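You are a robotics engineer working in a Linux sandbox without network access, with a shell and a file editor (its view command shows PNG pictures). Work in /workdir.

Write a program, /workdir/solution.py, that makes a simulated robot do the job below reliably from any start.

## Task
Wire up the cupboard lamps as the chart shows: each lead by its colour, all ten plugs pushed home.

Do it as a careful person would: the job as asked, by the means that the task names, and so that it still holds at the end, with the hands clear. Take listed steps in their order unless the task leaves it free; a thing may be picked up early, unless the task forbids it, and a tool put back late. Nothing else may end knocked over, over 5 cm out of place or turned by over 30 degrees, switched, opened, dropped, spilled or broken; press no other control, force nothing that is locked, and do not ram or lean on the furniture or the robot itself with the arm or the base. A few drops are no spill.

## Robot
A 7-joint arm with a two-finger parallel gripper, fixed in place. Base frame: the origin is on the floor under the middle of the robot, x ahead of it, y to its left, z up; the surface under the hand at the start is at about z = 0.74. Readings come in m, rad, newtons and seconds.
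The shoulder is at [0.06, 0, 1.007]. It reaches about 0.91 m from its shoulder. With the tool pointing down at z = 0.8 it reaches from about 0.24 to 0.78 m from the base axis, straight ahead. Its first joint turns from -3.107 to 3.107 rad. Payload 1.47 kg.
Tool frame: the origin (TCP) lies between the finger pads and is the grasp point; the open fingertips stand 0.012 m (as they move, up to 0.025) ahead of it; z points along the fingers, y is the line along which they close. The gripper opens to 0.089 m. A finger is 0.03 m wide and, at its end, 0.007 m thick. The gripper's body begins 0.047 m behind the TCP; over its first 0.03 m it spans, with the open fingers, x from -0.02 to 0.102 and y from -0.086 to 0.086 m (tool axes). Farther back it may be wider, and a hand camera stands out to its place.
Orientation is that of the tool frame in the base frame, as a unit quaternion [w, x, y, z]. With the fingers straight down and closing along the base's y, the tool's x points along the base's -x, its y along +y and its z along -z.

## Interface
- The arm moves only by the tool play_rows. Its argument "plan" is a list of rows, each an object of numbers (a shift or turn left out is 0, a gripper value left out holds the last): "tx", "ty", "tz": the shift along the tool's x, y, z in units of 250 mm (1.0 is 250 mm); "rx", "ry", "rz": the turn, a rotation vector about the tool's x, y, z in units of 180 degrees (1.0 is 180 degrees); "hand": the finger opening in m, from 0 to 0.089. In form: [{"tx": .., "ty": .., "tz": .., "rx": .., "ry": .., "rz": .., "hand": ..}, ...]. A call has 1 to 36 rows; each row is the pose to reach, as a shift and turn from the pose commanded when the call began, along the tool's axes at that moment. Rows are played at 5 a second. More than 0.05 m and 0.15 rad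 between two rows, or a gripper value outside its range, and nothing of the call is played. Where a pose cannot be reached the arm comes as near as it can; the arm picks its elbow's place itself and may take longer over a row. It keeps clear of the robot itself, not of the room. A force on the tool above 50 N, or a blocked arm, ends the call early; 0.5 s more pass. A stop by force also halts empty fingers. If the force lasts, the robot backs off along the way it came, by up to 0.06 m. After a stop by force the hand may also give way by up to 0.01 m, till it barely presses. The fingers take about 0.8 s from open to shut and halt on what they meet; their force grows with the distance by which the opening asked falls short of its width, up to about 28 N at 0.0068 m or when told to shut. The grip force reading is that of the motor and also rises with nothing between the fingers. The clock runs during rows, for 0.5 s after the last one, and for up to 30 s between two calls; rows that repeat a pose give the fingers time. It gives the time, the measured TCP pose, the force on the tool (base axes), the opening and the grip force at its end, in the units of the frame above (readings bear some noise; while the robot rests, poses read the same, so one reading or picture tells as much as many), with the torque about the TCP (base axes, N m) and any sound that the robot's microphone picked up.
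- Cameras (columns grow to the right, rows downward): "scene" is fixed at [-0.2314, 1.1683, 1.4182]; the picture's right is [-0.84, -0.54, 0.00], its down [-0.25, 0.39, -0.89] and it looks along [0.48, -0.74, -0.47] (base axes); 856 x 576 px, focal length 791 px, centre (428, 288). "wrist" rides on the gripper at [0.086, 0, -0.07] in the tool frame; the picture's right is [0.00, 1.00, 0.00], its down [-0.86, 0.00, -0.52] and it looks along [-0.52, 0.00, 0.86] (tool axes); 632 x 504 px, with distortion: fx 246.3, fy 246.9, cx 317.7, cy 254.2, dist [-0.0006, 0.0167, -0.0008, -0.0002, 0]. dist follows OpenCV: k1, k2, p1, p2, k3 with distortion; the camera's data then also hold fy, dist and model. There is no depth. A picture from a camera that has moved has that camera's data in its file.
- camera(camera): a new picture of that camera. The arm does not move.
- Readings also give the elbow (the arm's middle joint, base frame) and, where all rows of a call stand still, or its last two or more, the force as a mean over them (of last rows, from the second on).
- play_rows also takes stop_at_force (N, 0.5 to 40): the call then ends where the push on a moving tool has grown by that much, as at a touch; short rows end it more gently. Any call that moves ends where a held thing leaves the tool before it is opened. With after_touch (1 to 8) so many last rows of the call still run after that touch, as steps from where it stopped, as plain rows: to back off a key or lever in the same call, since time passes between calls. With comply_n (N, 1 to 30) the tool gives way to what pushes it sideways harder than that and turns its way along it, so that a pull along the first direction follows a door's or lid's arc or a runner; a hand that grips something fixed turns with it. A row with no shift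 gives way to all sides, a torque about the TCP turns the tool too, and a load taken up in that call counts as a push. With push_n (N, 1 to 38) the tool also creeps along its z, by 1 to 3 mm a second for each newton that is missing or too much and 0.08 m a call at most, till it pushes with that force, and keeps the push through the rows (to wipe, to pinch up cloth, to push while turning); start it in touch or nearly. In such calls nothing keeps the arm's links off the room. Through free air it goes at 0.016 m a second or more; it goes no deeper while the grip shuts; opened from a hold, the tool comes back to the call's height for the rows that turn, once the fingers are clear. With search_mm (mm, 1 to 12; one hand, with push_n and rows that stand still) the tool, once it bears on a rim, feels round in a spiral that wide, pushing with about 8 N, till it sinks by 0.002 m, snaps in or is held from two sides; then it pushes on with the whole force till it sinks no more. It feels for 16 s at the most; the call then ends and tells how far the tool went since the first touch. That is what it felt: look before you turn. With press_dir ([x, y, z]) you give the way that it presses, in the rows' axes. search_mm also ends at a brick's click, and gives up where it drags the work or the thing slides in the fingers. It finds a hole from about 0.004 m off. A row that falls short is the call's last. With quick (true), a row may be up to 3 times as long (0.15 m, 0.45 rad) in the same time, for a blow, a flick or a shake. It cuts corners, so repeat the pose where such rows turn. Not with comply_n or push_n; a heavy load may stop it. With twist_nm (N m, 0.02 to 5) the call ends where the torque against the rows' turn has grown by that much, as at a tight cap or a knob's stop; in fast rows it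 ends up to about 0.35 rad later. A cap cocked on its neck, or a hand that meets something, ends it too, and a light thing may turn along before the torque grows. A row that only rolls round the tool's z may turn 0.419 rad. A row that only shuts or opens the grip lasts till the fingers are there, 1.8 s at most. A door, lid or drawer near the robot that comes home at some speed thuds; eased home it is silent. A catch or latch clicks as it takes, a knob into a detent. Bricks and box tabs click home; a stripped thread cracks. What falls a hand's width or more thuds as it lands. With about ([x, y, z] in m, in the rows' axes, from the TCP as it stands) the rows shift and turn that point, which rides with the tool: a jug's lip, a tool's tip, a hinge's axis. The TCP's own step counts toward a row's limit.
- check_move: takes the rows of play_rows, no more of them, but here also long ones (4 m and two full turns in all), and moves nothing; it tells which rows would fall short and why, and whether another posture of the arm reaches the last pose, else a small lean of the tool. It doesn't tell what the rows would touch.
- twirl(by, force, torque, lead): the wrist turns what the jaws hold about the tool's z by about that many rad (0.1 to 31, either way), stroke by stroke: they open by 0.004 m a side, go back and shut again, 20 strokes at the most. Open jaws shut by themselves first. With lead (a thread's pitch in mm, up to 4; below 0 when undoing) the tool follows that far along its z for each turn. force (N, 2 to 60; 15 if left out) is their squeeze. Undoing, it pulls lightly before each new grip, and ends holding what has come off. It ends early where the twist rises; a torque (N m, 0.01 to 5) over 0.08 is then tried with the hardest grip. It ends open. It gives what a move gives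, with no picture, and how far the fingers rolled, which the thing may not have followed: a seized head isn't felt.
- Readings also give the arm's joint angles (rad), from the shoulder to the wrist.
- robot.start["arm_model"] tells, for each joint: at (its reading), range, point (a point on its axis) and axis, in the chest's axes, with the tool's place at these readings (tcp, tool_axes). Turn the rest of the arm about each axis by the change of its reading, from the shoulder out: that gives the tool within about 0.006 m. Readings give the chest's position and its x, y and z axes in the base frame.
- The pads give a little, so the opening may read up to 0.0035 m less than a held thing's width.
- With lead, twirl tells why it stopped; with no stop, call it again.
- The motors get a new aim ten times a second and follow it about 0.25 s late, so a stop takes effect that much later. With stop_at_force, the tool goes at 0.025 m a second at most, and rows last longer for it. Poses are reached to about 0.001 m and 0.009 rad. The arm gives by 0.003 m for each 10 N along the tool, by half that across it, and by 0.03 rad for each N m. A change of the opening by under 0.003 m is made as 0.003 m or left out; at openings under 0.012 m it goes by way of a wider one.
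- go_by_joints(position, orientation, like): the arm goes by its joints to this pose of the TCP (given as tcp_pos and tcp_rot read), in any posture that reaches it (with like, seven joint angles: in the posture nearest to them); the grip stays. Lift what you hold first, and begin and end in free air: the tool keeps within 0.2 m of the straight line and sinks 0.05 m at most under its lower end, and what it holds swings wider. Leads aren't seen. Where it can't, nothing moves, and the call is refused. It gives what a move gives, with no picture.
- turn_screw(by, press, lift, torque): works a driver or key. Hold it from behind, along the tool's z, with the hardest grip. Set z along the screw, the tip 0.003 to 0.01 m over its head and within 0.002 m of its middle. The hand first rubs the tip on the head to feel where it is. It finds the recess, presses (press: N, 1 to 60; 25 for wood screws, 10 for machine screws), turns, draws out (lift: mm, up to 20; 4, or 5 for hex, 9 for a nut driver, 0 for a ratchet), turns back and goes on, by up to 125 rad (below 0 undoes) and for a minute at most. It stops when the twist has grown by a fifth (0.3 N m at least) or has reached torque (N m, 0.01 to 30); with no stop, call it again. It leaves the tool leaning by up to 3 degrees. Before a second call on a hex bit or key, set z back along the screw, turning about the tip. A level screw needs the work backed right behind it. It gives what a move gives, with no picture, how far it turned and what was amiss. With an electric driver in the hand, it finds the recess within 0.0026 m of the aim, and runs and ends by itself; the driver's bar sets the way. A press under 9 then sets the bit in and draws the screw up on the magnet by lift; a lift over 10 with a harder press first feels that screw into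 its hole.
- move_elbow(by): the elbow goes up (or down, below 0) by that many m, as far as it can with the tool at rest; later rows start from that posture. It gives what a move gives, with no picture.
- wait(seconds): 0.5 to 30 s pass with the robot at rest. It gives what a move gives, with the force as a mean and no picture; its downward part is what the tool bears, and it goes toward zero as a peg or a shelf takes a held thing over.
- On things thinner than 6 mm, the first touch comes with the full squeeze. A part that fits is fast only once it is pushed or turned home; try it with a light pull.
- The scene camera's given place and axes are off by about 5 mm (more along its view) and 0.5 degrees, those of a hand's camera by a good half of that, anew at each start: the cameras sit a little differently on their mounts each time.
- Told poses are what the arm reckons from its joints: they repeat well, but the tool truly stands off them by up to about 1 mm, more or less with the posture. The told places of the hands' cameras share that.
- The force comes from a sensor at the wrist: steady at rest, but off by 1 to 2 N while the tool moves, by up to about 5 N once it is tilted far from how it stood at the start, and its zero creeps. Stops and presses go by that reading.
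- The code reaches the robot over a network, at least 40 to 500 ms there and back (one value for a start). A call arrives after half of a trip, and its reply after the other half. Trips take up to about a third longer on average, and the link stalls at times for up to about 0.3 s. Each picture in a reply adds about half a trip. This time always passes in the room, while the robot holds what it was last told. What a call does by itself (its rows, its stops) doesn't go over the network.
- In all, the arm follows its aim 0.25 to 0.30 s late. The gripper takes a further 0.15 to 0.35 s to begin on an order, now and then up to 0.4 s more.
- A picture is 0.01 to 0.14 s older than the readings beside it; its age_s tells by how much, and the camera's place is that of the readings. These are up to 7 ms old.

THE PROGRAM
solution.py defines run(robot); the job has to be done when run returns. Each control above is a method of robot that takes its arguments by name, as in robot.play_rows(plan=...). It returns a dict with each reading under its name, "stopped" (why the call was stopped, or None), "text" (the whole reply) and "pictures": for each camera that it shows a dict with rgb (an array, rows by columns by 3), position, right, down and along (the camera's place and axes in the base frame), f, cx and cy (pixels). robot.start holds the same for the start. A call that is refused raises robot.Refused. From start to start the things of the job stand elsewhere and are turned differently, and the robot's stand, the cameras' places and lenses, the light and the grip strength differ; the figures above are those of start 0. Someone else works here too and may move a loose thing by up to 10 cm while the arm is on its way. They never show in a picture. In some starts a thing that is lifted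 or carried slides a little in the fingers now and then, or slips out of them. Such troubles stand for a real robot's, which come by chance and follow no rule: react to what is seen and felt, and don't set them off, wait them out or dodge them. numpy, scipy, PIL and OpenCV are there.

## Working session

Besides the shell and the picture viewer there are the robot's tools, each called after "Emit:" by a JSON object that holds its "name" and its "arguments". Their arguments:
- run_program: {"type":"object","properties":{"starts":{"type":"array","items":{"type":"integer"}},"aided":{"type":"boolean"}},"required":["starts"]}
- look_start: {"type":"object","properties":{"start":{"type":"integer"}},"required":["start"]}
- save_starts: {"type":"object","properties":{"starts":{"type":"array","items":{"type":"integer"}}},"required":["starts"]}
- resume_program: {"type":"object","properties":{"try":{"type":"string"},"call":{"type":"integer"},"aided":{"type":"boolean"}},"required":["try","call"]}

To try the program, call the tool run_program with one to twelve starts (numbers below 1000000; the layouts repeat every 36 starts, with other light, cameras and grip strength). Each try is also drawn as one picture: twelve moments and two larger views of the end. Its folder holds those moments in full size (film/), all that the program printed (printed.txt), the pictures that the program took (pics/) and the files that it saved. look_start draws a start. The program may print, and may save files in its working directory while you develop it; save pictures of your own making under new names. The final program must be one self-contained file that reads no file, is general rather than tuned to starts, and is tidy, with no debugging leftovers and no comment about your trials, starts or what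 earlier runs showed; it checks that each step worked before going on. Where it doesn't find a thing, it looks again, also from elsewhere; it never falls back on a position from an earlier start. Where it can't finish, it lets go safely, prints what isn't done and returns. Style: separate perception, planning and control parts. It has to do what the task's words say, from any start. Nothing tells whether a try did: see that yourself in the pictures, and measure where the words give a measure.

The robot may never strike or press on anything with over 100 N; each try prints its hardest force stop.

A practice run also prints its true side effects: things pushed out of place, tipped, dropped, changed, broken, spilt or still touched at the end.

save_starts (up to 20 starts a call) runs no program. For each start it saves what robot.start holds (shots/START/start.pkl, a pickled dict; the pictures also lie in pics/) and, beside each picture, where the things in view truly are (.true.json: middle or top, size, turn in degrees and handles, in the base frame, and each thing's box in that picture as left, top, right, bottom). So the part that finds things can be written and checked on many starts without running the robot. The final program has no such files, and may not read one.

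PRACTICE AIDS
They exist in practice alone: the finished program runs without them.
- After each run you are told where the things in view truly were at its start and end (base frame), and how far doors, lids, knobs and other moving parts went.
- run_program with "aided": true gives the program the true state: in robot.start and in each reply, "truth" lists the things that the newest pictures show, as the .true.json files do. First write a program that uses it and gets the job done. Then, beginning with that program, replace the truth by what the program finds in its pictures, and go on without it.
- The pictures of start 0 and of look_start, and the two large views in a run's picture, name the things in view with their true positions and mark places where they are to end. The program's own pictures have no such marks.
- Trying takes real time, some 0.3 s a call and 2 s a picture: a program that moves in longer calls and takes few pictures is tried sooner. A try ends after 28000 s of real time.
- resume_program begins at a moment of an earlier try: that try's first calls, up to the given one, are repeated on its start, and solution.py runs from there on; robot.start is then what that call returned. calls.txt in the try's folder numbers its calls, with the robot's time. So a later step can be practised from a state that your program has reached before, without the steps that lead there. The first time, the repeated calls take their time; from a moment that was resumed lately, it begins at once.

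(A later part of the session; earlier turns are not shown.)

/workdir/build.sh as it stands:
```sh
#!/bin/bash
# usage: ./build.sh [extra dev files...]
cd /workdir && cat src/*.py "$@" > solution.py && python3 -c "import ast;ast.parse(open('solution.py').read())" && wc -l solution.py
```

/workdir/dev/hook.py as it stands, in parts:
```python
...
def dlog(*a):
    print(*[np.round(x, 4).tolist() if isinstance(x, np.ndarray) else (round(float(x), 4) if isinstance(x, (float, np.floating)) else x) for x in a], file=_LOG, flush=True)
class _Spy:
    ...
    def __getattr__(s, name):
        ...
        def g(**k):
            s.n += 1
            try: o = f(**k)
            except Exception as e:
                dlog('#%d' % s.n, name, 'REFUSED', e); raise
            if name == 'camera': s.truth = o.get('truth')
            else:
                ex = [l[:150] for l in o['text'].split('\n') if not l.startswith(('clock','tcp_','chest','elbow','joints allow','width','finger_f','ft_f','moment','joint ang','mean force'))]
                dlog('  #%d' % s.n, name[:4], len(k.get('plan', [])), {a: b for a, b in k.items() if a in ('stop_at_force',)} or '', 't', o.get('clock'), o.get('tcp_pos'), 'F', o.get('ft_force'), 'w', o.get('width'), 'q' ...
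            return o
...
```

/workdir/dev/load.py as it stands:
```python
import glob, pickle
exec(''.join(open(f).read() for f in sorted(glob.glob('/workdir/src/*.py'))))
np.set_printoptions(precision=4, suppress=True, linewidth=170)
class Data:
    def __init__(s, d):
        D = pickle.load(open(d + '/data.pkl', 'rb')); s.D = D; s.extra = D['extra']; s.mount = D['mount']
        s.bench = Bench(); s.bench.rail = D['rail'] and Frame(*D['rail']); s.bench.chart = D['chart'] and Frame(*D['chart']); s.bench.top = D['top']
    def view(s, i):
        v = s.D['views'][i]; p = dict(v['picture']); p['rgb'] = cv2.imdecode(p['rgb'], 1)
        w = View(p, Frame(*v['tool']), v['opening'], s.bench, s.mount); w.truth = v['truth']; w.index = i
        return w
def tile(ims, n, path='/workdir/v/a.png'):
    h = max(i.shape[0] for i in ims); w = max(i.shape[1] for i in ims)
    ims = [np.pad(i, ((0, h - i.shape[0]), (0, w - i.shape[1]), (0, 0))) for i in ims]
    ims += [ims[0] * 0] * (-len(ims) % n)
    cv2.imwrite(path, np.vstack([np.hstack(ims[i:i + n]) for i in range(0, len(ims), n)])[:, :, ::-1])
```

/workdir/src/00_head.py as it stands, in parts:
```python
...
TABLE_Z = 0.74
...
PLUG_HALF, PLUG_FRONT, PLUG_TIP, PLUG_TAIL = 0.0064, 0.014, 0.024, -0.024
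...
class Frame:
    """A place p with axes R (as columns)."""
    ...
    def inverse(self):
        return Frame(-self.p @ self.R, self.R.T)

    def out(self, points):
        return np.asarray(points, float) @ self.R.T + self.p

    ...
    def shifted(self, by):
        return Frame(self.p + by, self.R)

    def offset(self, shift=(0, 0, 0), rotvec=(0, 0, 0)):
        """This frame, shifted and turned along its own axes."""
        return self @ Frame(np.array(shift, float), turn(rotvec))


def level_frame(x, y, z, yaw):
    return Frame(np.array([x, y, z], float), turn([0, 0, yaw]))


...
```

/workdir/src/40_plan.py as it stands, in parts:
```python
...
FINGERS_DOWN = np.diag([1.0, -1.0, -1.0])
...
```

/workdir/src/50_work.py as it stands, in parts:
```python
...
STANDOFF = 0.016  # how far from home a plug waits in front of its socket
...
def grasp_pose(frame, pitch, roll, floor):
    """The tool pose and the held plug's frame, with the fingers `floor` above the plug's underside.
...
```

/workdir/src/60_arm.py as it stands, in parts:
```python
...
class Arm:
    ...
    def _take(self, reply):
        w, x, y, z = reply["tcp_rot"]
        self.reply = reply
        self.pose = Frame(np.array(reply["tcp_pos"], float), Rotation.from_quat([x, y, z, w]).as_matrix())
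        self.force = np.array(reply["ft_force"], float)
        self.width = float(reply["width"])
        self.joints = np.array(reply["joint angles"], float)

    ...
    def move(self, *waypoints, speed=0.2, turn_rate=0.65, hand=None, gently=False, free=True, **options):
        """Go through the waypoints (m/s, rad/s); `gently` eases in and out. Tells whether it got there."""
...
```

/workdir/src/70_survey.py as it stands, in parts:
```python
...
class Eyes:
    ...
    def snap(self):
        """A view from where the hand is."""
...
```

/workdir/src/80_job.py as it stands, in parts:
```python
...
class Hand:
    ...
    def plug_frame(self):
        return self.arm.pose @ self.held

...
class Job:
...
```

```bash
cd /workdir && dev/lg.py 011_start21 222 248 | sed 's/ q \[[^]]*\]//'; dev/lg.py 011_start21 343 352 | sed 's/ q \[[^]]*\]//'; dev/lg.py 011_start0 108 139 | sed 's/ q \[[^]]*\]//'
```

```text
  #222 go_b 0  t 391.6 [.3927,-.1139,.8653] F [.3,0,0] w .022 
  #223 play 3  t 392.8 [.392,-.1137,.8461] F [.1,0,.1] w .022 
  #224 view 62
> _recognise  -> yellow F([.3649,-.1965,.7462] ypr[-108,0,0]) m.96
  #225 play 5  t 394.9 [.3673,-.1905,.82] F [.3,-.1,.2] w .022 
  #226 view 63
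> _recognise  -> yellow F([.3649,-.1965,.7461] ypr[-108,0,-0]) m.91
  #227 play 4  t 396.8 [.367,-.1906,.7859] F [.3,-.1,.1] w .022 
  #228 play 8 {5} t 399.0 [.3672,-.1908,.7656] F [.3,.1,.1] w .022 
  #229 play 1  t 40.4 [.3672,-.1908,.7656] F [.3,.2,.2] w .0128 
  #230 play 4 {12.0} t 403.1 [.367,-.1908,.8111] F [.1,.1,-.2] w .0128 
> take yellow F([.3649,-.196,.7463] ypr[-108,0,0]) m.93 -> None
  #231 view 64
> plan_lay yellow F([.398,-.1132,.7464] ypr[-105,0,0]) -> [[F([.3668,-.1908,.8608] ypr[-108,-0,-180]),F([.4193,-.0235,1.1545] ypr[75,0,180])],[F([.4055,-.0852,1.1545] ypr[75,0,180]),F([.4055,-.0852,1.1209] ypr[75,0,180]),F([.4935,.1911,.8355] ypr[0,0,180])]]
  #232 play 31 {12.0} t 417.9 [.4127,-.0449,1.1179] F [.2,-.1,-.3] w .0132 
  #233 play 5 {12.0} t 42.5 [.4195,-.0242,1.1549] F [.3,-.1,-.4] w .0132 
  #234 play 7  t 422.5 [.4058,-.0861,1.1545] F [.1,.2,-.1] w .0132 
  #235 play 4  t 423.9 [.4055,-.0858,1.1213] F [.3,-.1,0] w .0132 
  #236 play 34  t 431.4 [.4939,.1907,.8359] F [0,-.2,-.1] w .0132 
> lay_out  -> [splitter B,F([.5155,.1911,.776] ypr[0,0,0])]
  #237 view 65
  #238 play 4 {12.0} t 433.9 [.4935,.1904,.7957] F [.3,-.2,.1] w .0132 
  #239 play 3  t 435.1 [.4968,.1909,.7949] F [.1,-.1,.1] w .0132 
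  #240 play 10 {6} t 437.7 [.5022,.1912,.7952] F [-.5,.6,.4] w .0132 ["stopped in row 10: force (line)"]
> _probe  -> .0027
  #241 play 15 {24} t 441.3 [.5058,.1916,.7956] F [-19.8,-3,9.3] w .0128 
  #242 play 2 {8} t 442.4 [.5058,.1916,.7956] F [-19.9,-3,9.3] w .0128 
  #243 play 2 {6} t 443.4 [.5058,.1916,.7955] F [-19.8,-3,9.3] w .0128 
> _push  -> False
> insert F([.5155,.1911,.776] ypr[0,0,0]) -> False
  #244 play 5 {12.0} t 445.0 [.5038,.1917,.795] F [-4.4,-1.8,2.4] w .0128 ["stopped in row 2: force (line)"]
! put_down F([.4445,.2061,.7464] ypr[0,0,0]) SETBACK the yellow lead could not be moved on
  #245 play 2 {4} t 445.9 [.5038,.1916,.795] F [-2.7,-1.4,1.5] w .0128 ["stopped in row 1: force (line)"]
  #246 play 2  t 447.0 [.5039,.1916,.795] F [-2.8,-1.3,1.5] w .0128 
  #247 play 1  t 448.2 [.5048,.192,.7941] F [.1,-.3,.1] w .022 
  #248 play 5  t 449.8 [.5052,.1925,.8497] F [.1,-.3,.1] w .022 
  #343 play 10 {12.0} t 632.0 [.4941,.1912,.8357] F [-.1,-.2,-.1] w .0128 
  #344 view 89
  #345 play 3 {12.0} t 634.5 [.4932,.1912,.7957] F [.2,.1,0] w .0128 
  #346 play 3  t 635.8 [.4958,.1911,.7958] F [0,-.2,-.1] w .0128 
  #347 play 11 {6} t 638.6 [.5027,.1913,.7927] F [2.8,.5,-3.6] w .0128 ["stopped in row 11: force (line)"]
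> _probe  -> .0028
  #348 play 14 {24} t 642.1 [.504,.1914,.7929] F [-1.4,-.4,0] w .0128 ["stopped in row 14: force (line)"]
  #349 play 13 {8} t 643.8 [.5041,.1914,.793] F [-.7,-.3,0] w .0128 ["stopped in row 5: force (line)"]
  #350 play 13 {6} t 645.2 [.5039,.1913,.7928] F [-.6,-.1,-.1] w .0128 ["stopped in row 5: force (line)"]
> _push  -> False
> insert F([.5155,.1911,.776] ypr[0,0,0]) -> False
  #351 play 7 {12.0} t 646.5 [.5027,.1917,.7924] F [-2.6,-.4,.4] w .0128 ["stopped in row 1: force (line)"]
! put_down F([.3995,.2361,.7464] ypr[0,0,0]) SETBACK the yellow lead could not be moved on
  #352 play 2 {4} t 647.4 [.503,.1915,.7925] F [-.9,-.5,.4] w .0128 ["stopped in row 1: force (line)"]
  #108 view 30
> _recognise  -> black F([.3204,.4772,.7456] ypr[60,0,1]) m.86
  #109 play 5  t 187.7 [.3178,.4725,.8205] F [.2,.3,.4] w .022 
  #110 view 31
> _recognise  -> black F([.3205,.4773,.7452] ypr[60,1,1]) m.88
  #111 play 4  t 189.6 [.3171,.4716,.7849] F [-.1,.1,.9] w .022 
  #112 play 8 {5} t 191.8 [.3174,.4723,.7651] F [.1,.6,1.1] w .022 
  #113 play 1  t 193.0 [.3173,.4722,.765] F [-.1,.4,.8] w .0128 
  #114 play 4 {12.0} t 195.7 [.3178,.4721,.8097] F [.3,-.1,.3] w .0128 
> take black F([.3201,.4778,.7456] ypr[60,-0,1]) m.82 -> None
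  #115 view 32
> plan_lay black F([.283,.3842,.7464] ypr[-132,0,0]) -> [[F([.3175,.4721,.8597] ypr[60,-0,180]),F([.3309,.451,.984] ypr[48,0,180])],[F([.3025,.4059,.984] ypr[48,0,180]),F([.3025,.4059,.9504] ypr[48,0,180]),F([.3934,.4913,.836] ypr[0,0,180])]]
  #116 play 11 {12.0} t 203.8 [.3312,.4513,.9846] F [.1,.3,.3] w .0128 
  #117 play 6  t 205.7 [.3033,.4056,.9836] F [.2,.2,.5] w .0128 
  #118 play 4  t 207.1 [.3021,.4064,.9498] F [0,.3,.6] w .0128 
  #119 play 15  t 21.8 [.3933,.4919,.836] F [0,.2,.3] w .0133 
> lay_out  -> [power unit OUT,F([.4152,.4914,.776] ypr[0,0,0])]
  #120 view 33
  #121 play 4 {12.0} t 213.4 [.3939,.4917,.7958] F [.2,.5,.6] w .0133 
  #122 play 3  t 214.6 [.396,.4919,.7961] F [-.1,.3,.5] w .0133 
  #123 play 10 {6} t 216.6 [.3998,.4912,.7951] F [.2,.9,-1.3] w .0133 ["stopped in row 6: force (line)"]
> _probe  -> .0003
  #124 play 4  t 218.0 [.3959,.491,.7939] F [0,0,.6] w .0133 
  #125 play 11 {6} t 219.8 [.3997,.4913,.7951] F [-1,-.3,1.8] w .0128 ["stopped in row 6: force (line)"]
> _probe  -> .0003
  #126 play 5  t 221.4 [.3955,.4908,.7979] F [.1,.2,.2] w .0128 
  #127 play 11 {6} t 224.3 [.4013,.4909,.7959] F [0,.5,-.1] w .0128 ["stopped in row 11: force (line)"]
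> _probe  -> .0017
  #128 play 4  t 225.8 [.3948,.4932,.7939] F [.1,.2,.3] w .0128 
  #129 play 12 {6} t 228.6 [.4005,.493,.7949] F [-.5,-.3,.4] w .0128 ["stopped in row 11: force (line)"]
> _probe  -> .0009
  #130 play 5  t 23.2 [.3958,.4892,.7958] F [0,.2,.5] w .0128 
  #131 play 11 {6} t 232.1 [.3997,.4908,.7956] F [-.2,2.1,.2] w .0128 ["stopped in row 7: force (line)"]
> _probe  -> .0003
  #132 play 5  t 233.8 [.3961,.4918,.7915] F [.1,.1,.4] w .0128 
  #133 play 10 {6} t 236.1 [.3993,.492,.7915] F [-.7,.2,.3] w .0128 ["stopped in row 8: force (line)"]
> _probe  -> -.0002
  #134 play 6  t 237.9 [.396,.4918,.7978] F [.1,.3,.2] w .0128 
  #135 play 10 {6} t 239.9 [.4,.4909,.7965] F [.4,1.8,-1.8] w .0128 ["stopped in row 7: force (line)"]
> _probe  -> .0005
  #136 play 17 {24} t 244.0 [.4042,.4915,.7966] F [-17.3,-5.7,4.4] w .0128 
  #137 play 2 {8} t 245.0 [.4042,.4915,.7966] F [-17.4,-5.7,4.3] w .0128 
  #138 play 2 {6} t 246.1 [.4042,.4915,.7966] F [-17.3,-5.7,4.3] w .0128 
> _push  -> False
> insert F([.4152,.4914,.776] ypr[0,0,0]) -> False
  #139 play 5 {12.0} t 247.4 [.4044,.4905,.7963] F [-1.5,.3,.1] w .0128 ["stopped in row 1: force (line)"]
! put_down F([.3743,.4463,.7464] ypr[0,0,0]) SETBACK the black lead could not be moved on
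```

```bash
cd /workdir && dev/lg.py 011_start21 50 62 | sed 's/ q \[[^]]*\]//' | grep -v plan_lay; dev/lg.py 011_start21 86 90 | sed 's/ q \[[^]]*\]//';  dev/lg.py 011_start0 217 226 | sed 's/ q \[[^]]*\]//'; sed -n 240,243p runs/011_start21/calls.txt | cut -c1-200; head -c 2500 runs/005_start0/printed.txt
```

```text
  #50 play 4 {12.0} t 75.7 [.4952,.5965,.8129] F [.2,.5,-.4] w .0128 
> take grey F([.494,.6162,.7467] ypr[93,0,1]) m.83 -> None
  #51 view 16
  #52 play 11 {12.0} t 83.8 [.465,.5818,.986] F [.1,.4,-.6] w .0128 
  #53 play 29  t 9.2 [.4429,.243,.9859] F [.2,.4,-.4] w .0128 
  #54 play 4  t 91.7 [.4432,.2432,.9512] F [.3,.3,-.4] w .0128 
  #55 play 22  t 96.7 [.4901,.3558,.8376] F [.3,-.1,0] w .0132 
> lay_out  -> [dimmer OUT,F([.5155,.3561,.776] ypr[0,0,0])]
  #56 view 17
  #57 play 3 {12.0} t 99.3 [.4891,.3561,.7978] F [.4,0,.3] w .0132 
  #58 play 3  t 10.5 [.4924,.3561,.7978] F [.4,-.1,.3] w .0132 
  #59 play 10 {6} t 103.2 [.499,.3565,.7982] F [-.3,0,.1] w .0132 ["stopped in row 10: force (line)"]
> _probe  -> .0033
  #60 play 14 {24} t 106.7 [.505,.3566,.7984] F [-13,-3.9,5.1] w .0128 ['heard: snap']
> _push  -> True
> insert F([.5155,.3561,.776] ypr[0,0,0]) -> True
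  #61 play 3  t 107.9 [.505,.3566,.7984] F [-.4,-.2,0] w .0128 
  #62 play 1  t 109.1 [.505,.3566,.7985] F [.3,-.1,.2] w .022 
  #86 play 11 {6} t 15.3 [.5032,.2715,.7997] F [-4.7,-.3,2.4] w .0132 
> _probe  -> .0034
  #87 play 12 {24} t 153.3 [.51,.2714,.7999] F [-12.9,-1.9,7] w .0132 ['heard: snap']
> _push  -> True
> insert F([.5155,.2711,.776] ypr[0,0,0]) -> True
  #88 play 3  t 154.6 [.51,.2714,.7999] F [-.6,.6,-.1] w .0132 
  #89 play 1  t 155.8 [.51,.2714,.7999] F [-.1,0,-.2] w .022 
  #90 play 5  t 157.4 [.5105,.2715,.8556] F [0,.1,-.1] w .022 
> step  -> None
  #217 play 11 {6} t 381.7 [.398,.051,.7983] F [.2,1,.4] w .0133 ["stopped in row 11: force (line)"]
> _probe  -> .0030
  #218 play 15 {24} t 385.6 [.4014,.0511,.7988] F [-.3,.1,1.2] w .0133 ["stopped in row 15: force (line)"]
  #219 play 11 {8} t 387.2 [.4014,.0511,.7988] F [.1,.3,.1] w .0133 ["stopped in row 5: force (line)"]
  #220 play 11 {6} t 388.5 [.4014,.0511,.7988] F [-.1,.3,.1] w .0133 ["stopped in row 3: force (line)"]
> _push  -> False
> insert F([.4157,.0514,.776] ypr[0,0,0]) -> False
  #221 play 7 {12.0} t 393.6 [.3042,.0961,.8003] F [.6,.5,.5] w .0128 
  #222 play 8 {4} t 395.9 [.3036,.0964,.7698] F [.3,.1,.7] w .0128 
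  #223 play 2  t 396.9 [.3037,.0964,.7699] F [.2,.1,.6] w .0128 
  #224 play 1  t 398.2 [.3037,.0964,.7699] F [.2,.1,.8] w .022 
  #225 play 5  t 399.8 [.2932,.0969,.8236] F [0,.3,.5] w .022 
> put_down F([.3147,.0963,.7464] ypr[0,0,0]) -> None
  #226 play 2  t 40.8 [.2933,.0969,.8235] F [0,.3,.5] w .022 
240 437.7 s play_rows
241 441.3 s play_rows
242 442.4 s play_rows
243 443.4 s play_rows
jump [ 0.54 -0.47  0.    2.69 -0.    0.92 -1.25] [0.541, -0.475, -0.003, 2.697, -0.005, 0.92, -1.25] [0.325, 0.1576, 0.8992] 2.2
go [0.3254 0.1576 0.8   ] err [-0.5 -0.3  1.1] [-0.001 -0.002  0.003] F [0.0, 0.3, 0.7] w 0.0261 0.0 clk 4.0 stop None real 1.0 []
pic real 0.7 dict_keys(['stopped', 'text', 'taken', 'truth', 'pictures', 'state'])
go [0.3254 0.1576 0.75  ] err [ 0.9  0.8 14.8] [-0.001 -0.002  0.003] F [0.0, 0.2, 0.9] w 0.0261 0.0 clk 7.0 stop stopped in row 11: the force on the tool changed by as much as was asked; the commanded pose now lies on the row's line, as far along as the tool got real 1.6 []
    ['moment: [-0.02, 0.0, 0.0]', 'joint angles: [0.539, -0.054, -0.003, 2.822, -0.005, 0.372, -1.246]', "stopped in row 11: the force on the tool changed by as much as was asked; the commanded pose now lies on the row's line, as far along as the tool got"]
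go [0.3254 0.1576 0.7678] err [-0.6 -0.1 -0.4] [ 0.002  0.006 -0.007] F [-0.2, 0.0, 0.1] w 0.0261 0.0 clk 8.0 stop None real 0.7 []
pic real 0.6 dict_keys(['stopped', 'text', 'taken', 'truth', 'pictures', 'state'])
go [0.3248 0.1575 0.7674] err [0.  0.1 0. ] [0. 0. 0.] F [-0.2, 0.0, 0.2] w 0.0133 27.5 clk 9.6 stop None real 1.4 []
    ['mean force: [-0.16, -0.01, 0.17]', 'moment: [0.01, -0.02, 0.01]', 'joint angles: [0.543, -0.07, -0.009, 2.827, 0.017, 0.382, -1.278]']
pic real 0.6 dict_keys(['stopped', 'text', 'taken', 'truth', 'pictures', 'state'])
go [0.3254 0.1576 0.82  ] err [0.2 0.  1.4] [ 0.002 -0.004  0.003] F [0.0, 0.1, 0.2] w 0.0128 28.6 clk 11.0 stop None real 1.9 []
    ['moment: [-0.02, -0.01, 0.0]', 'joint angles: [0.536, -0.269, 0.002, 2.796, -0.003, 0.618, -1.248]']
pic real 0.7 dict_keys(['stopped', 'text', 'taken', 'truth', 'pictures', 'state'])
    [([0.325, 0.161, 0.8], 89, -99.0), ([0.356, -0.052, 0.748], 83, -84.0)]
pic real 0.8 dict_keys(['stopped', 'text', 'taken', 'truth', 'pictures', 'state'])
go [0.3799 0.1559 0.8211] err [-0.1 -0.2 -0.6] [ 0.006 -0.002  0.   ] F [-0.1, -0.1, 0.1] w 0.0133 27.7 clk 15.1 stop None real 6.7 []
    ['moment: [0.02, -0.02, 0.01]', 'joint angles: [0.286, -0.11, 0.168, 2.642, 0.042, 0.609, 0.419]']
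pic real 0.8 dict_keys(['stopped', 'text', 'taken', 'truth', 'pictures', 'state'])
go [0.3939 0.1559 0.7974] err [-0.3 -0.2 -0.7] [-0.002  0.004 -0.004] F [0.0, 0.2, 0.1] w 0.0133 28.0 clk 16.5 stop None real 2.1 []
    ['moment: [-0.04, 0.01, 0.01]', 'joint angles: [0.272, -0.002, 0.166, 2.615, -0.007, 0.527, 0.44]']
pic real 0.8 dict_keys(['stopp
```

```bash
cd /workdir && grep -h '^go\|moment' runs/009_start0/printed.txt | tail -44 | sed "s/real.*\[/[/; s/'joint angles[^']*'//; s/clk.*stop//" | cut -c1-170
```

```text
(no output)
```

```bash
cd /workdir && ls runs/009_start0 runs/005_start0; wc runs/009_start0/printed.txt; tail -40 runs/009_start0/printed.txt | cut -c1-200; grep -n -A1 '^go' runs/005_start0/printed.txt | tail -24 | sed "s/real.*\[/[/; s/'joint angles[^']*'//; s/clk.*stop//" | cut -c1-170
```

```text
runs/005_start0:
calls.txt
film
film.png
log.pkl
pics
printed.txt
solution.py

runs/009_start0:
calls.txt
film
film.png
log.pkl
log.txt
pics
printed.txt
solution.py
0 0 0 runs/009_start0/printed.txt
41-    ['moment: [-0.03, 0.1, 0.04]', ]
42:go [0.4059 0.1559 0.7974] err [-1.2  0.2 -0.4] [-0.002 -0.004 -0.006] F [-5.6, 3.3, -2.6] w 0.0128 27.5  None []
43-    ['moment: [0.01, 0.13, 0.09]', ]
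44:go [0.4071 0.1559 0.7974] err [-1.7 -0.1 -0.1] [ 0.004 -0.008 -0.004] F [-9.1, 3.4, -0.6] w 0.0128 28.0  None []
45-    ['moment: [-0.01, 0.17, 0.09]', ]
46:go [0.4083 0.1559 0.7974] err [-2.   0.8 -0.4] [-0.004  0.     0.006] F [-12.4, 3.2, 0.6] w 0.0133 27.7  None []
47-    ['moment: [0.07, 0.21, 0.09]', ]
48:go [0.4095 0.1559 0.7974] err [-2.4  0.2 -0.2] [ 0.004 -0.008 -0.006] F [-16.1, 4.1, 1.7] w 0.0133 27.5  None []
49-    ['moment: [0.08, 0.31, 0.11]', ]
50:go [0.4107 0.1559 0.7974] err [ 0.3  0.3 -0.5] [0.002 0.002 0.   ] F [-15.5, 4.2, 0.1] w 0.0133 27.9  None []
51-    ['moment: [0.05, 0.33, 0.1]', , 'heard: snap']
52:go [0.4119 0.1559 0.7974] err [ 0.   0.2 -0.5] [0.002 0.    0.   ] F [-15.5, 4.7, -1.3] w 0.0133 27.5  None []
53-    ['moment: [0.08, 0.33, 0.11]', ]
54:go [0.4131 0.1559 0.7974] err [-1.2  0.3 -0.5] [-0.006  0.004 -0.002] F [-16.8, 5.1, -0.8] w 0.0133 28.0  None []
55-    ['moment: [0.11, 0.29, 0.04]', ]
56:go [0.4143 0.1559 0.7974] err [-2.3  0.2 -0.3] [ 0.    -0.008  0.002] F [-21.9, 6.2, -0.1] w 0.0133 27.6  None []
57-    ['moment: [0.05, 0.23, 0.12]', ]
58:go [0.4155 0.1559 0.7974] err [-3.4  0.3 -0.3] [-0.004 -0.008 -0.004] F [-28.9, 6.4, 3.3] w 0.0128 28.3  None []
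59-    ['moment: [0.05, 0.33, -0.02]', ]
--
63:go [0.4121 0.1562 0.7971] err [0.1 0.  0.1] [ 0.    -0.002  0.002] F [-0.1, 0.4, 0.0] w 0.0241 0.1  None []
64-    ['mean force: [-0.51, 0.4, -0.05]', 'moment: [-0.08, -0.02, 0.01]', ]
65:go [0.4122 0.1562 0.8572] err [13.2 -3.3  4.8] [0.002 0.034 0.016] F [-0.1, 0.5, 0.3] w 0.0241 0.1  None []
66-    ['moment: [-0.08, -0.02, 0.0]', ]
```

```bash
cd /workdir && cat > /tmp/a.py <<'E'
exec(open('/workdir/dev/load.py').read())
ims=[]
held=grasp_pose(level_frame(0,0,TABLE_Z+PLUG_HALF,0),0,0,0.001)[1]
for s,n in ((0,14),(21,14),(5,14)):
    D=Data(f'/workdir/runs/011_start{s}')
    idx=[i for i,v in enumerate(D.D['views']) if v['opening']<0.016]
    print(s,idx)
    if s==5: idx=idx[4:]
    if s==21: idx=idx[4:6]+idx[8:10]+idx[12:]
    for i in idx[:n]:
        v=D.view(i); k=2.2
        im=cv2.resize(v.rgb[225:355,297:338],None,fx=k,fy=k,interpolation=cv2.INTER_CUBIC)
        im=np.clip(255*(im/255.)**0.65,0,255).astype(np.uint8)
        cv2.putText(im,str(i),(2,14),0,0.5,(255,255,255),1); ims.append(im)
tile(ims,14)
E
python3 /tmp/a.py
```

```text
0 [16, 17, 24, 25, 32, 33, 46, 47, 54, 55, 62, 63, 70, 71, 78, 79, 86, 87, 94, 95, 126, 127, 134, 135]
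21 [16, 17, 24, 25, 32, 33, 40, 41, 48, 49, 56, 57, 64, 65, 72, 73, 80, 81, 88, 89, 103, 104, 111, 112]
5 [16, 17, 24, 25, 32, 33, 40, 41, 48, 49, 56, 57, 64, 65, 72, 73, 87]
```

View /workdir/v/a.png

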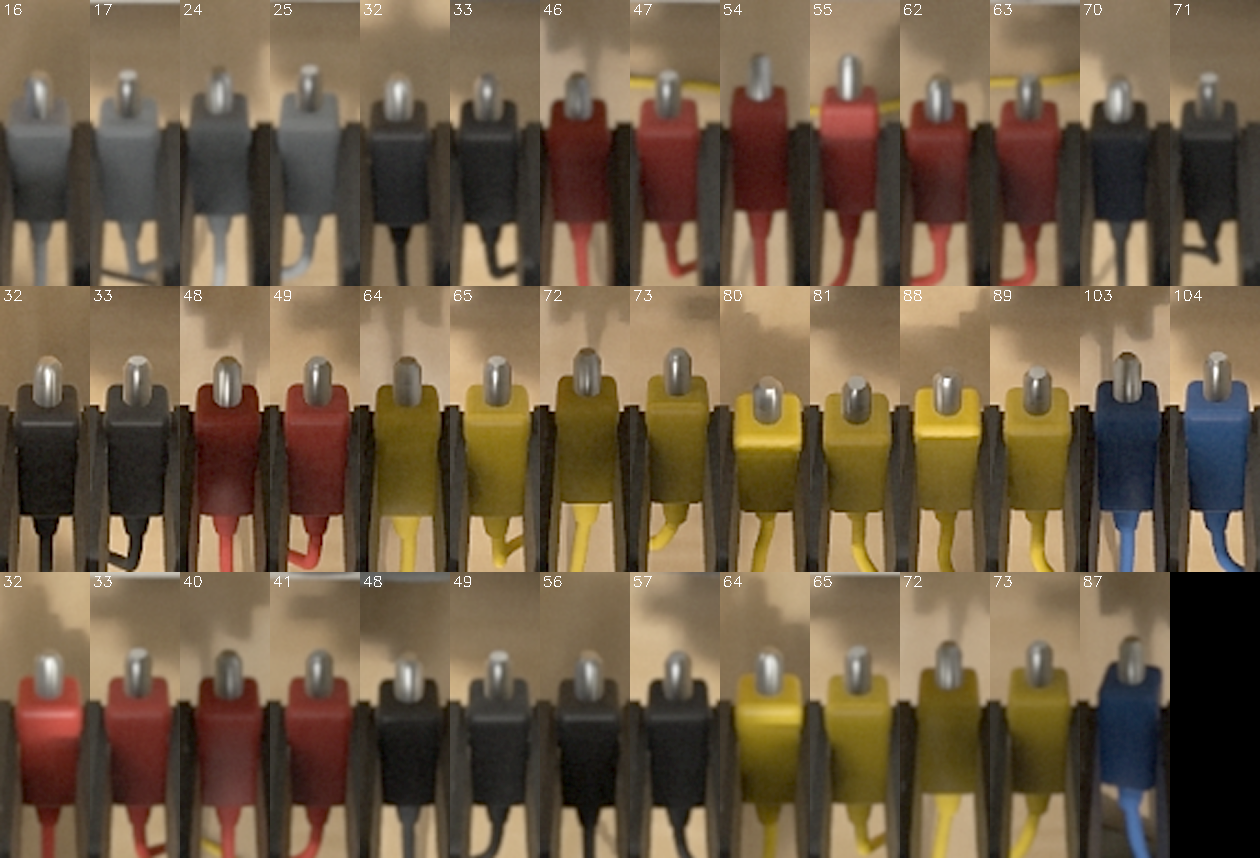

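```bash
cd /workdir && python3 - <<'E'
s=open('dev/hook.py').read()
s=s.replace("""'t', o.get('clock'), o.get('tcp_pos'), 'F'""","""'t', o.get('clock'), o.get('tcp_pos'), 'ypr', np.round(np.degrees((Rotation.from_quat(np.roll(o['tcp_rot'], -1)) * Rotation.from_matrix(FINGERS_DOWN)).as_euler('ZYX')), 1), 'F'""")
open('dev/hook.py','w').write(s)
E
cat > dev/mkstate.py <<'E'
#!/usr/bin/env python3
"""mkstate.py RUN : write dev/state.py with the surveyed state of that run embedded"""
import sys,pickle,re
run=sys.argv[1]; s=int(re.search(r'start(\d+)',run).group(1))
D=pickle.load(open(f'/workdir/runs/{run}/data.pkl','rb'))
S=pickle.load(open(f'/workdir/shots/{s%36}/start.pkl','rb'))
import numpy as np
L=lambda x:[np.asarray(y).tolist() for y in x]
st={k:S[k] for k in ('arm_model','chest position','chest axes')}
import json
st=json.loads(json.dumps(st,default=lambda a:np.asarray(a).tolist()))
open('/workdir/dev/state.py','w').write(f'''
def resumed_job(robot, plugged=()):
    robot.start = dict(robot.start); robot.start.update({st!r})
    job = Job(robot); b = job.bench
    b.rail = Frame(*map(np.array, {L(D['rail'])!r})); b.chart = Frame(*map(np.array, {L(D['chart'])!r})); b.top = {np.array(D['top']).tolist()!r}
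    job.eyes.mount = np.array({D['mount'].tolist()!r})
    job.wiring = {{'black': ['power unit OUT', 'dimmer IN'], 'grey': ['dimmer OUT', 'splitter IN'], 'red': ['splitter C', 'sink lamp'], 'yellow': ['splitter B', 'rack lamp'], 'blue': ['splitter A', 'coffee lamp']}}
    for c in plugged:
        for s in job.wiring.get(c, [c]): b.plugged[s] = [k for k, v in job.wiring.items() if s in v][0]
    return job
''')
E
chmod +x dev/mkstate.py; dev/mkstate.py 011_start0; dev/lg.py 011_start0 48 58 | sed 's/ q \[[^]]*\]//' | grep -v plan_lay
cat > dev/x1.py <<'E'
def run(robot):
    job = resumed_job(robot); arm, hand, b = job.arm, job.hand, job.bench
    hand.held = grasp_pose(level_frame(0, 0, TABLE_Z + PLUG_HALF, 0), 0, 0, 0.001)[1]; hand.colour = 'grey'
    seat = b.seat('dimmer OUT')
    def tool(back, y=0, z=0): return seat.offset((-back, y / 1000, z / 1000)) @ hand.held.inverse()
    def rep(tag):
        f = seat.inverse() @ hand.plug_frame(); tip = f.out([PLUG_TIP - PLUG_FRONT, 0, 0])
        dlog('*', tag, 'tip', np.round(f.out([PLUG_TIP, 0, 0]) * 1000 - [14, 0, 0], 1), 'rot', np.round(np.degrees(Rotation.from_matrix(f.R).as_rotvec()), 1), 'F', arm.force, [l[:200] for l in arm.reply['text'].split('\n') if l.startswith(('heard', 'search', 'stopped', 'push', 'the '))])
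    arm.move(tool(STANDOFF), speed=0.05)
    for k, (y, z) in enumerate([(0, 0), (0, -3), (0, 3), (3, 0), (-3, 0), (2.5, -2.5), (0, 4.5)]):
        arm.move(tool(0.0125, y, z), speed=0.02); rep('start %s %s' % (y, z))
        t0 = arm.reply['clock']
        opts = dict(push_n=8, search_mm=6, press_dir=[1, 0, 0])
        if k % 2: opts['about'] = hand.held.out([PLUG_TIP, 0, 0]).tolist()
        arm._take(robot.play_rows(plan=[{'tx': 0}] * 3, **opts)); arm.aim = arm.pose
        rep('searched %.1fs' % (arm.reply['clock'] - t0))
        if k < 2: dlog('*', arm.reply['text'][-500:].replace('\n', ' | '))
        arm.move(arm.aim.shifted(-seat.R[:, 0] * 0.009), speed=0.015); arm.move(tool(STANDOFF), speed=0.02)
        job.eyes.snap()
E
./build.sh dev/state.py dev/x1.py dev/hook.py
```

```text
  #48 play 4 {12.0} t 72.7 [.2564,.5169,.8108] F [-.1,.2,0] w .0128 
> take grey F([.2538,.5224,.7465] ypr[111,1,1]) m.89 -> None
  #49 view 16
  #50 play 14 {12.0} t 81.5 [.3267,.4975,.9839] F [-.1,.3,.1] w .0133 
  #51 play 22  t 86.6 [.3006,.2466,.9832] F [-.1,.2,.3] w .0133 
  #52 play 4  t 88.0 [.2996,.2464,.9496] F [.5,.3,0] w .0133 
  #53 play 17  t 92.0 [.3933,.3567,.8352] F [-.2,.1,.2] w .0133 
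> lay_out  -> [dimmer OUT,F([.4154,.3564,.776] ypr[0,0,0])]
  #54 view 17
  #55 play 3 {12.0} t 94.6 [.3934,.3562,.7959] F [0,.1,.2] w .0133 
  #56 play 3  t 95.9 [.3955,.3566,.7957] F [.1,0,.3] w .0133 
  #57 play 11 {6} t 98.7 [.4023,.3563,.7957] F [-4.8,-1.5,2.2] w .0133 
> _probe  -> .0032
  #58 play 12 {24} t 101.7 [.4082,.3563,.7958] F [-12.5,-3.8,5.3] w .0128 ['heard: snap']
> _push  -> True
> insert F([.4154,.3564,.776] ypr[0,0,0]) -> True
1624 solution.py
```

Emit:
{"name": "resume_program", "arguments": {"try": "011_start0", "call": 53, "aided": true}}

```text
start 0: the program ran to its end; ended at 223 s after 36 calls; force stops 0; side effects: pel grey lead a is still touched; picture: runs/012_start0/film.png
truly, at the start (base frame, m): black lead middle [0.28, 0.359, 0.745]; black plug middle [0.32, 0.453, 0.747], turned -113.0 degrees; black plug middle [0.24, 0.266, 0.746], turned 156.0 degrees; grey lead middle [0.288, 0.427, 0.743]; grey plug middle [0.254, 0.523, 0.746], turned -63.0 degrees; grey plug middle [0.321, 0.33, 0.746], turned 133.0 degrees; red lead middle [0.345, 0.051, 0.743]; red plug middle [0.325, 0.161, 0.746], turned -99.0 degrees; red plug middle [0.357, -0.06, 0.746], turned -80.0 degrees; yellow lead middle [0.376, 0.033, 0.743]; yellow plug middle [0.374, 0.219, 0.746], turned -171.0 degrees; yellow plug middle [0.375, -0.154, 0.746], turned -131.0 degrees; blue lead middle [0.622, 0.186, 0.742]; blue plug middle [0.677, 0.452, 0.746], turned -180.0 degrees; blue plug middle [0.567, -0.08, 0.746], turned -153.0 degrees; wiring chart middle [0.735, 0.169, 0.873], turned -100.0 degrees
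truly, at the end (base frame, m): black lead middle [0.276, 0.387, 0.743]; black plug middle [0.321, 0.478, 0.746], turned -97.0 degrees; black plug middle [0.244, 0.291, 0.746], turned -117.0 degrees; grey lead middle [0.31, 0.325, 0.759]; grey plug middle [0.396, 0.354, 0.777], turned -179.0 degrees; grey plug middle [0.256, 0.246, 0.746], turned 168.0 degrees; red lead middle [0.345, 0.051, 0.743]; red plug middle [0.325, 0.161, 0.746], turned -99.0 degrees; red plug middle [0.357, -0.06, 0.746], turned -80.0 degrees; yellow lead middle [0.376, 0.033, 0.743]; yellow plug middle [0.374, 0.219, 0.746], turned -171.0 degrees; yellow plug middle [0.375, -0.154, 0.746], turned -131.0 degrees; blue lead middle [0.622, 0.186, 0.742]; blue plug middle [0.677, 0.452, 0.746], turned -180.0 degrees; blue plug middle [0.567, -0.08, 0.746], turned -153.0 degrees; wiring chart middle [0.735, 0.169, 0.873], turned -100.0 degrees
```

```bash
cd /workdir && d=$(ls -d runs/012*); grep '^\*\|^real\|Error' $d/log.txt | cut -c1-560
```

```text
* start 0 0 tip [-2.4, 0.2, 0.1] rot [0.0, 0.0, -0.2] F [-0.2, 0.1, 0.2] []
* searched 17.4s tip [7.3, -0.2, 0.1] rot [0.2, 0.6, -0.9] F [-6.1, -0.5, 1.2] ['the tool went since the first touch: [0.004, 0.0003, 0.0002]']
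* 3565, 0.796] | tcp_rot: [-0.002, 1.0, -0.007, -0.005] | ft_force: [-6.1, -0.5, 1.2] | mean force: [-7.28, -0.04, 0.98] | moment: [0.01, 0.1, -0.01] | width: 0.0133 | finger_force: 27.2 | joint angles: [0.967, 0.356, -0.173, 2.122, 0.113, 0.675, 0.728] | elbow: [0.1531, 0.119, 1.264] | joints allow a turn about the tool's z of: [2.967, -4.538] | the tool went since the first touch: [0.004, 0.0003, 0.0002] | chest position: [-0.0001, 0.0001, 1.0071] | chest axes: [[1.0, 0.0, 0.0002], [0.0, 1.0, 0.0], [-0.0002, 0.0, 1.0]]
* start 0 -3 tip [-2.8, -0.6, -3.6] rot [-0.1, 0.1, 0.1] F [-0.2, 0.0, 0.3] []
* searched 9.7s tip [4.9, -0.3, 0.3] rot [-0.5, 0.8, 0.9] F [-0.8, -0.1, 0.7] ['the tool went since the first touch: [0.0045, -0.0004, 0.0046]', 'stopped in row 3: it sank and bears again, or is held from two sides; the commanded pose is now the measured one']
* 0.54] | moment: [-0.02, 0.03, 0.01] | width: 0.0128 | finger_force: 27.8 | joint angles: [0.958, 0.353, -0.161, 2.122, 0.096, 0.688, 0.716] | elbow: [0.1529, 0.1181, 1.264] | joints allow a turn about the tool's z of: [2.967, -4.538] | the tool went since the first touch: [0.0045, -0.0004, 0.0046] | chest position: [-0.0, 0.0001, 1.0071] | chest axes: [[1.0, 0.0, 0.0], [0.0, 1.0, 0.0], [0.0, 0.0, 1.0]] | stopped in row 3: it sank and bears again, or is held from two sides; the commanded pose is now the measured one
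* start 0 3 tip [-3.1, -0.2, 2.8] rot [0.2, -0.1, -0.2] F [-0.2, -0.3, 0.2] []
* searched 17.6s tip [7.1, -0.0, 1.1] rot [-0.7, 0.9, -0.3] F [-9.6, 0.3, -2.0] ['the tool went since the first touch: [0.0036, 0.0004, -0.0001]']
* start 3 0 tip [-17.5, 2.2, 0.8] rot [-0.8, 1.0, 0.4] F [-0.1, 0.2, 0.3] []
* searched 9.2s tip [3.0, 0.0, 4.0] rot [-0.9, 1.3, 0.2] F [-1.0, 0.3, 0.5] ['the tool went since the first touch: [0.0031, -0.0031, 0.0044]', 'stopped in row 3: it sank and bears again, or is held from two sides; the commanded pose is now the measured one']
* start -3 0 tip [-2.4, -3.2, 0.4] rot [0.1, -0.2, 0.3] F [-0.2, 0.3, 0.6] []
* searched 9.1s tip [3.2, -0.3, 4.3] rot [0.6, 1.3, 1.0] F [-1.0, 0.7, 0.8] ['the tool went since the first touch: [0.0036, 0.0019, 0.0056]', 'stopped in row 3: it sank and bears again, or is held from two sides; the commanded pose is now the measured one']
* start 2.5 -2.5 tip [-2.5, 2.1, -2.7] rot [0.2, -0.0, 0.1] F [0.0, 0.1, 0.3] []
* searched 17.0s tip [3.7, -0.5, 3.9] rot [-0.2, 0.9, 0.6] F [-0.5, 0.1, 1.0] ['the tool went since the first touch: [0.0037, -0.0032, 0.0074]', 'stopped in row 3: it sank and bears again, or is held from two sides; the commanded pose is now the measured one']
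* start 0 4.5 tip [-2.6, 0.0, 4.4] rot [-0.2, 0.0, -0.3] F [-0.1, 0.0, 0.2] []
* searched 17.6s tip [4.5, -0.0, 3.8] rot [-3.3, 0.3, 0.3] F [-6.6, 2.0, -1.3] ['the tool went since the first touch: [0.0016, 0.001, -0.0004]']
real 198.8545 cpu 0.362
```

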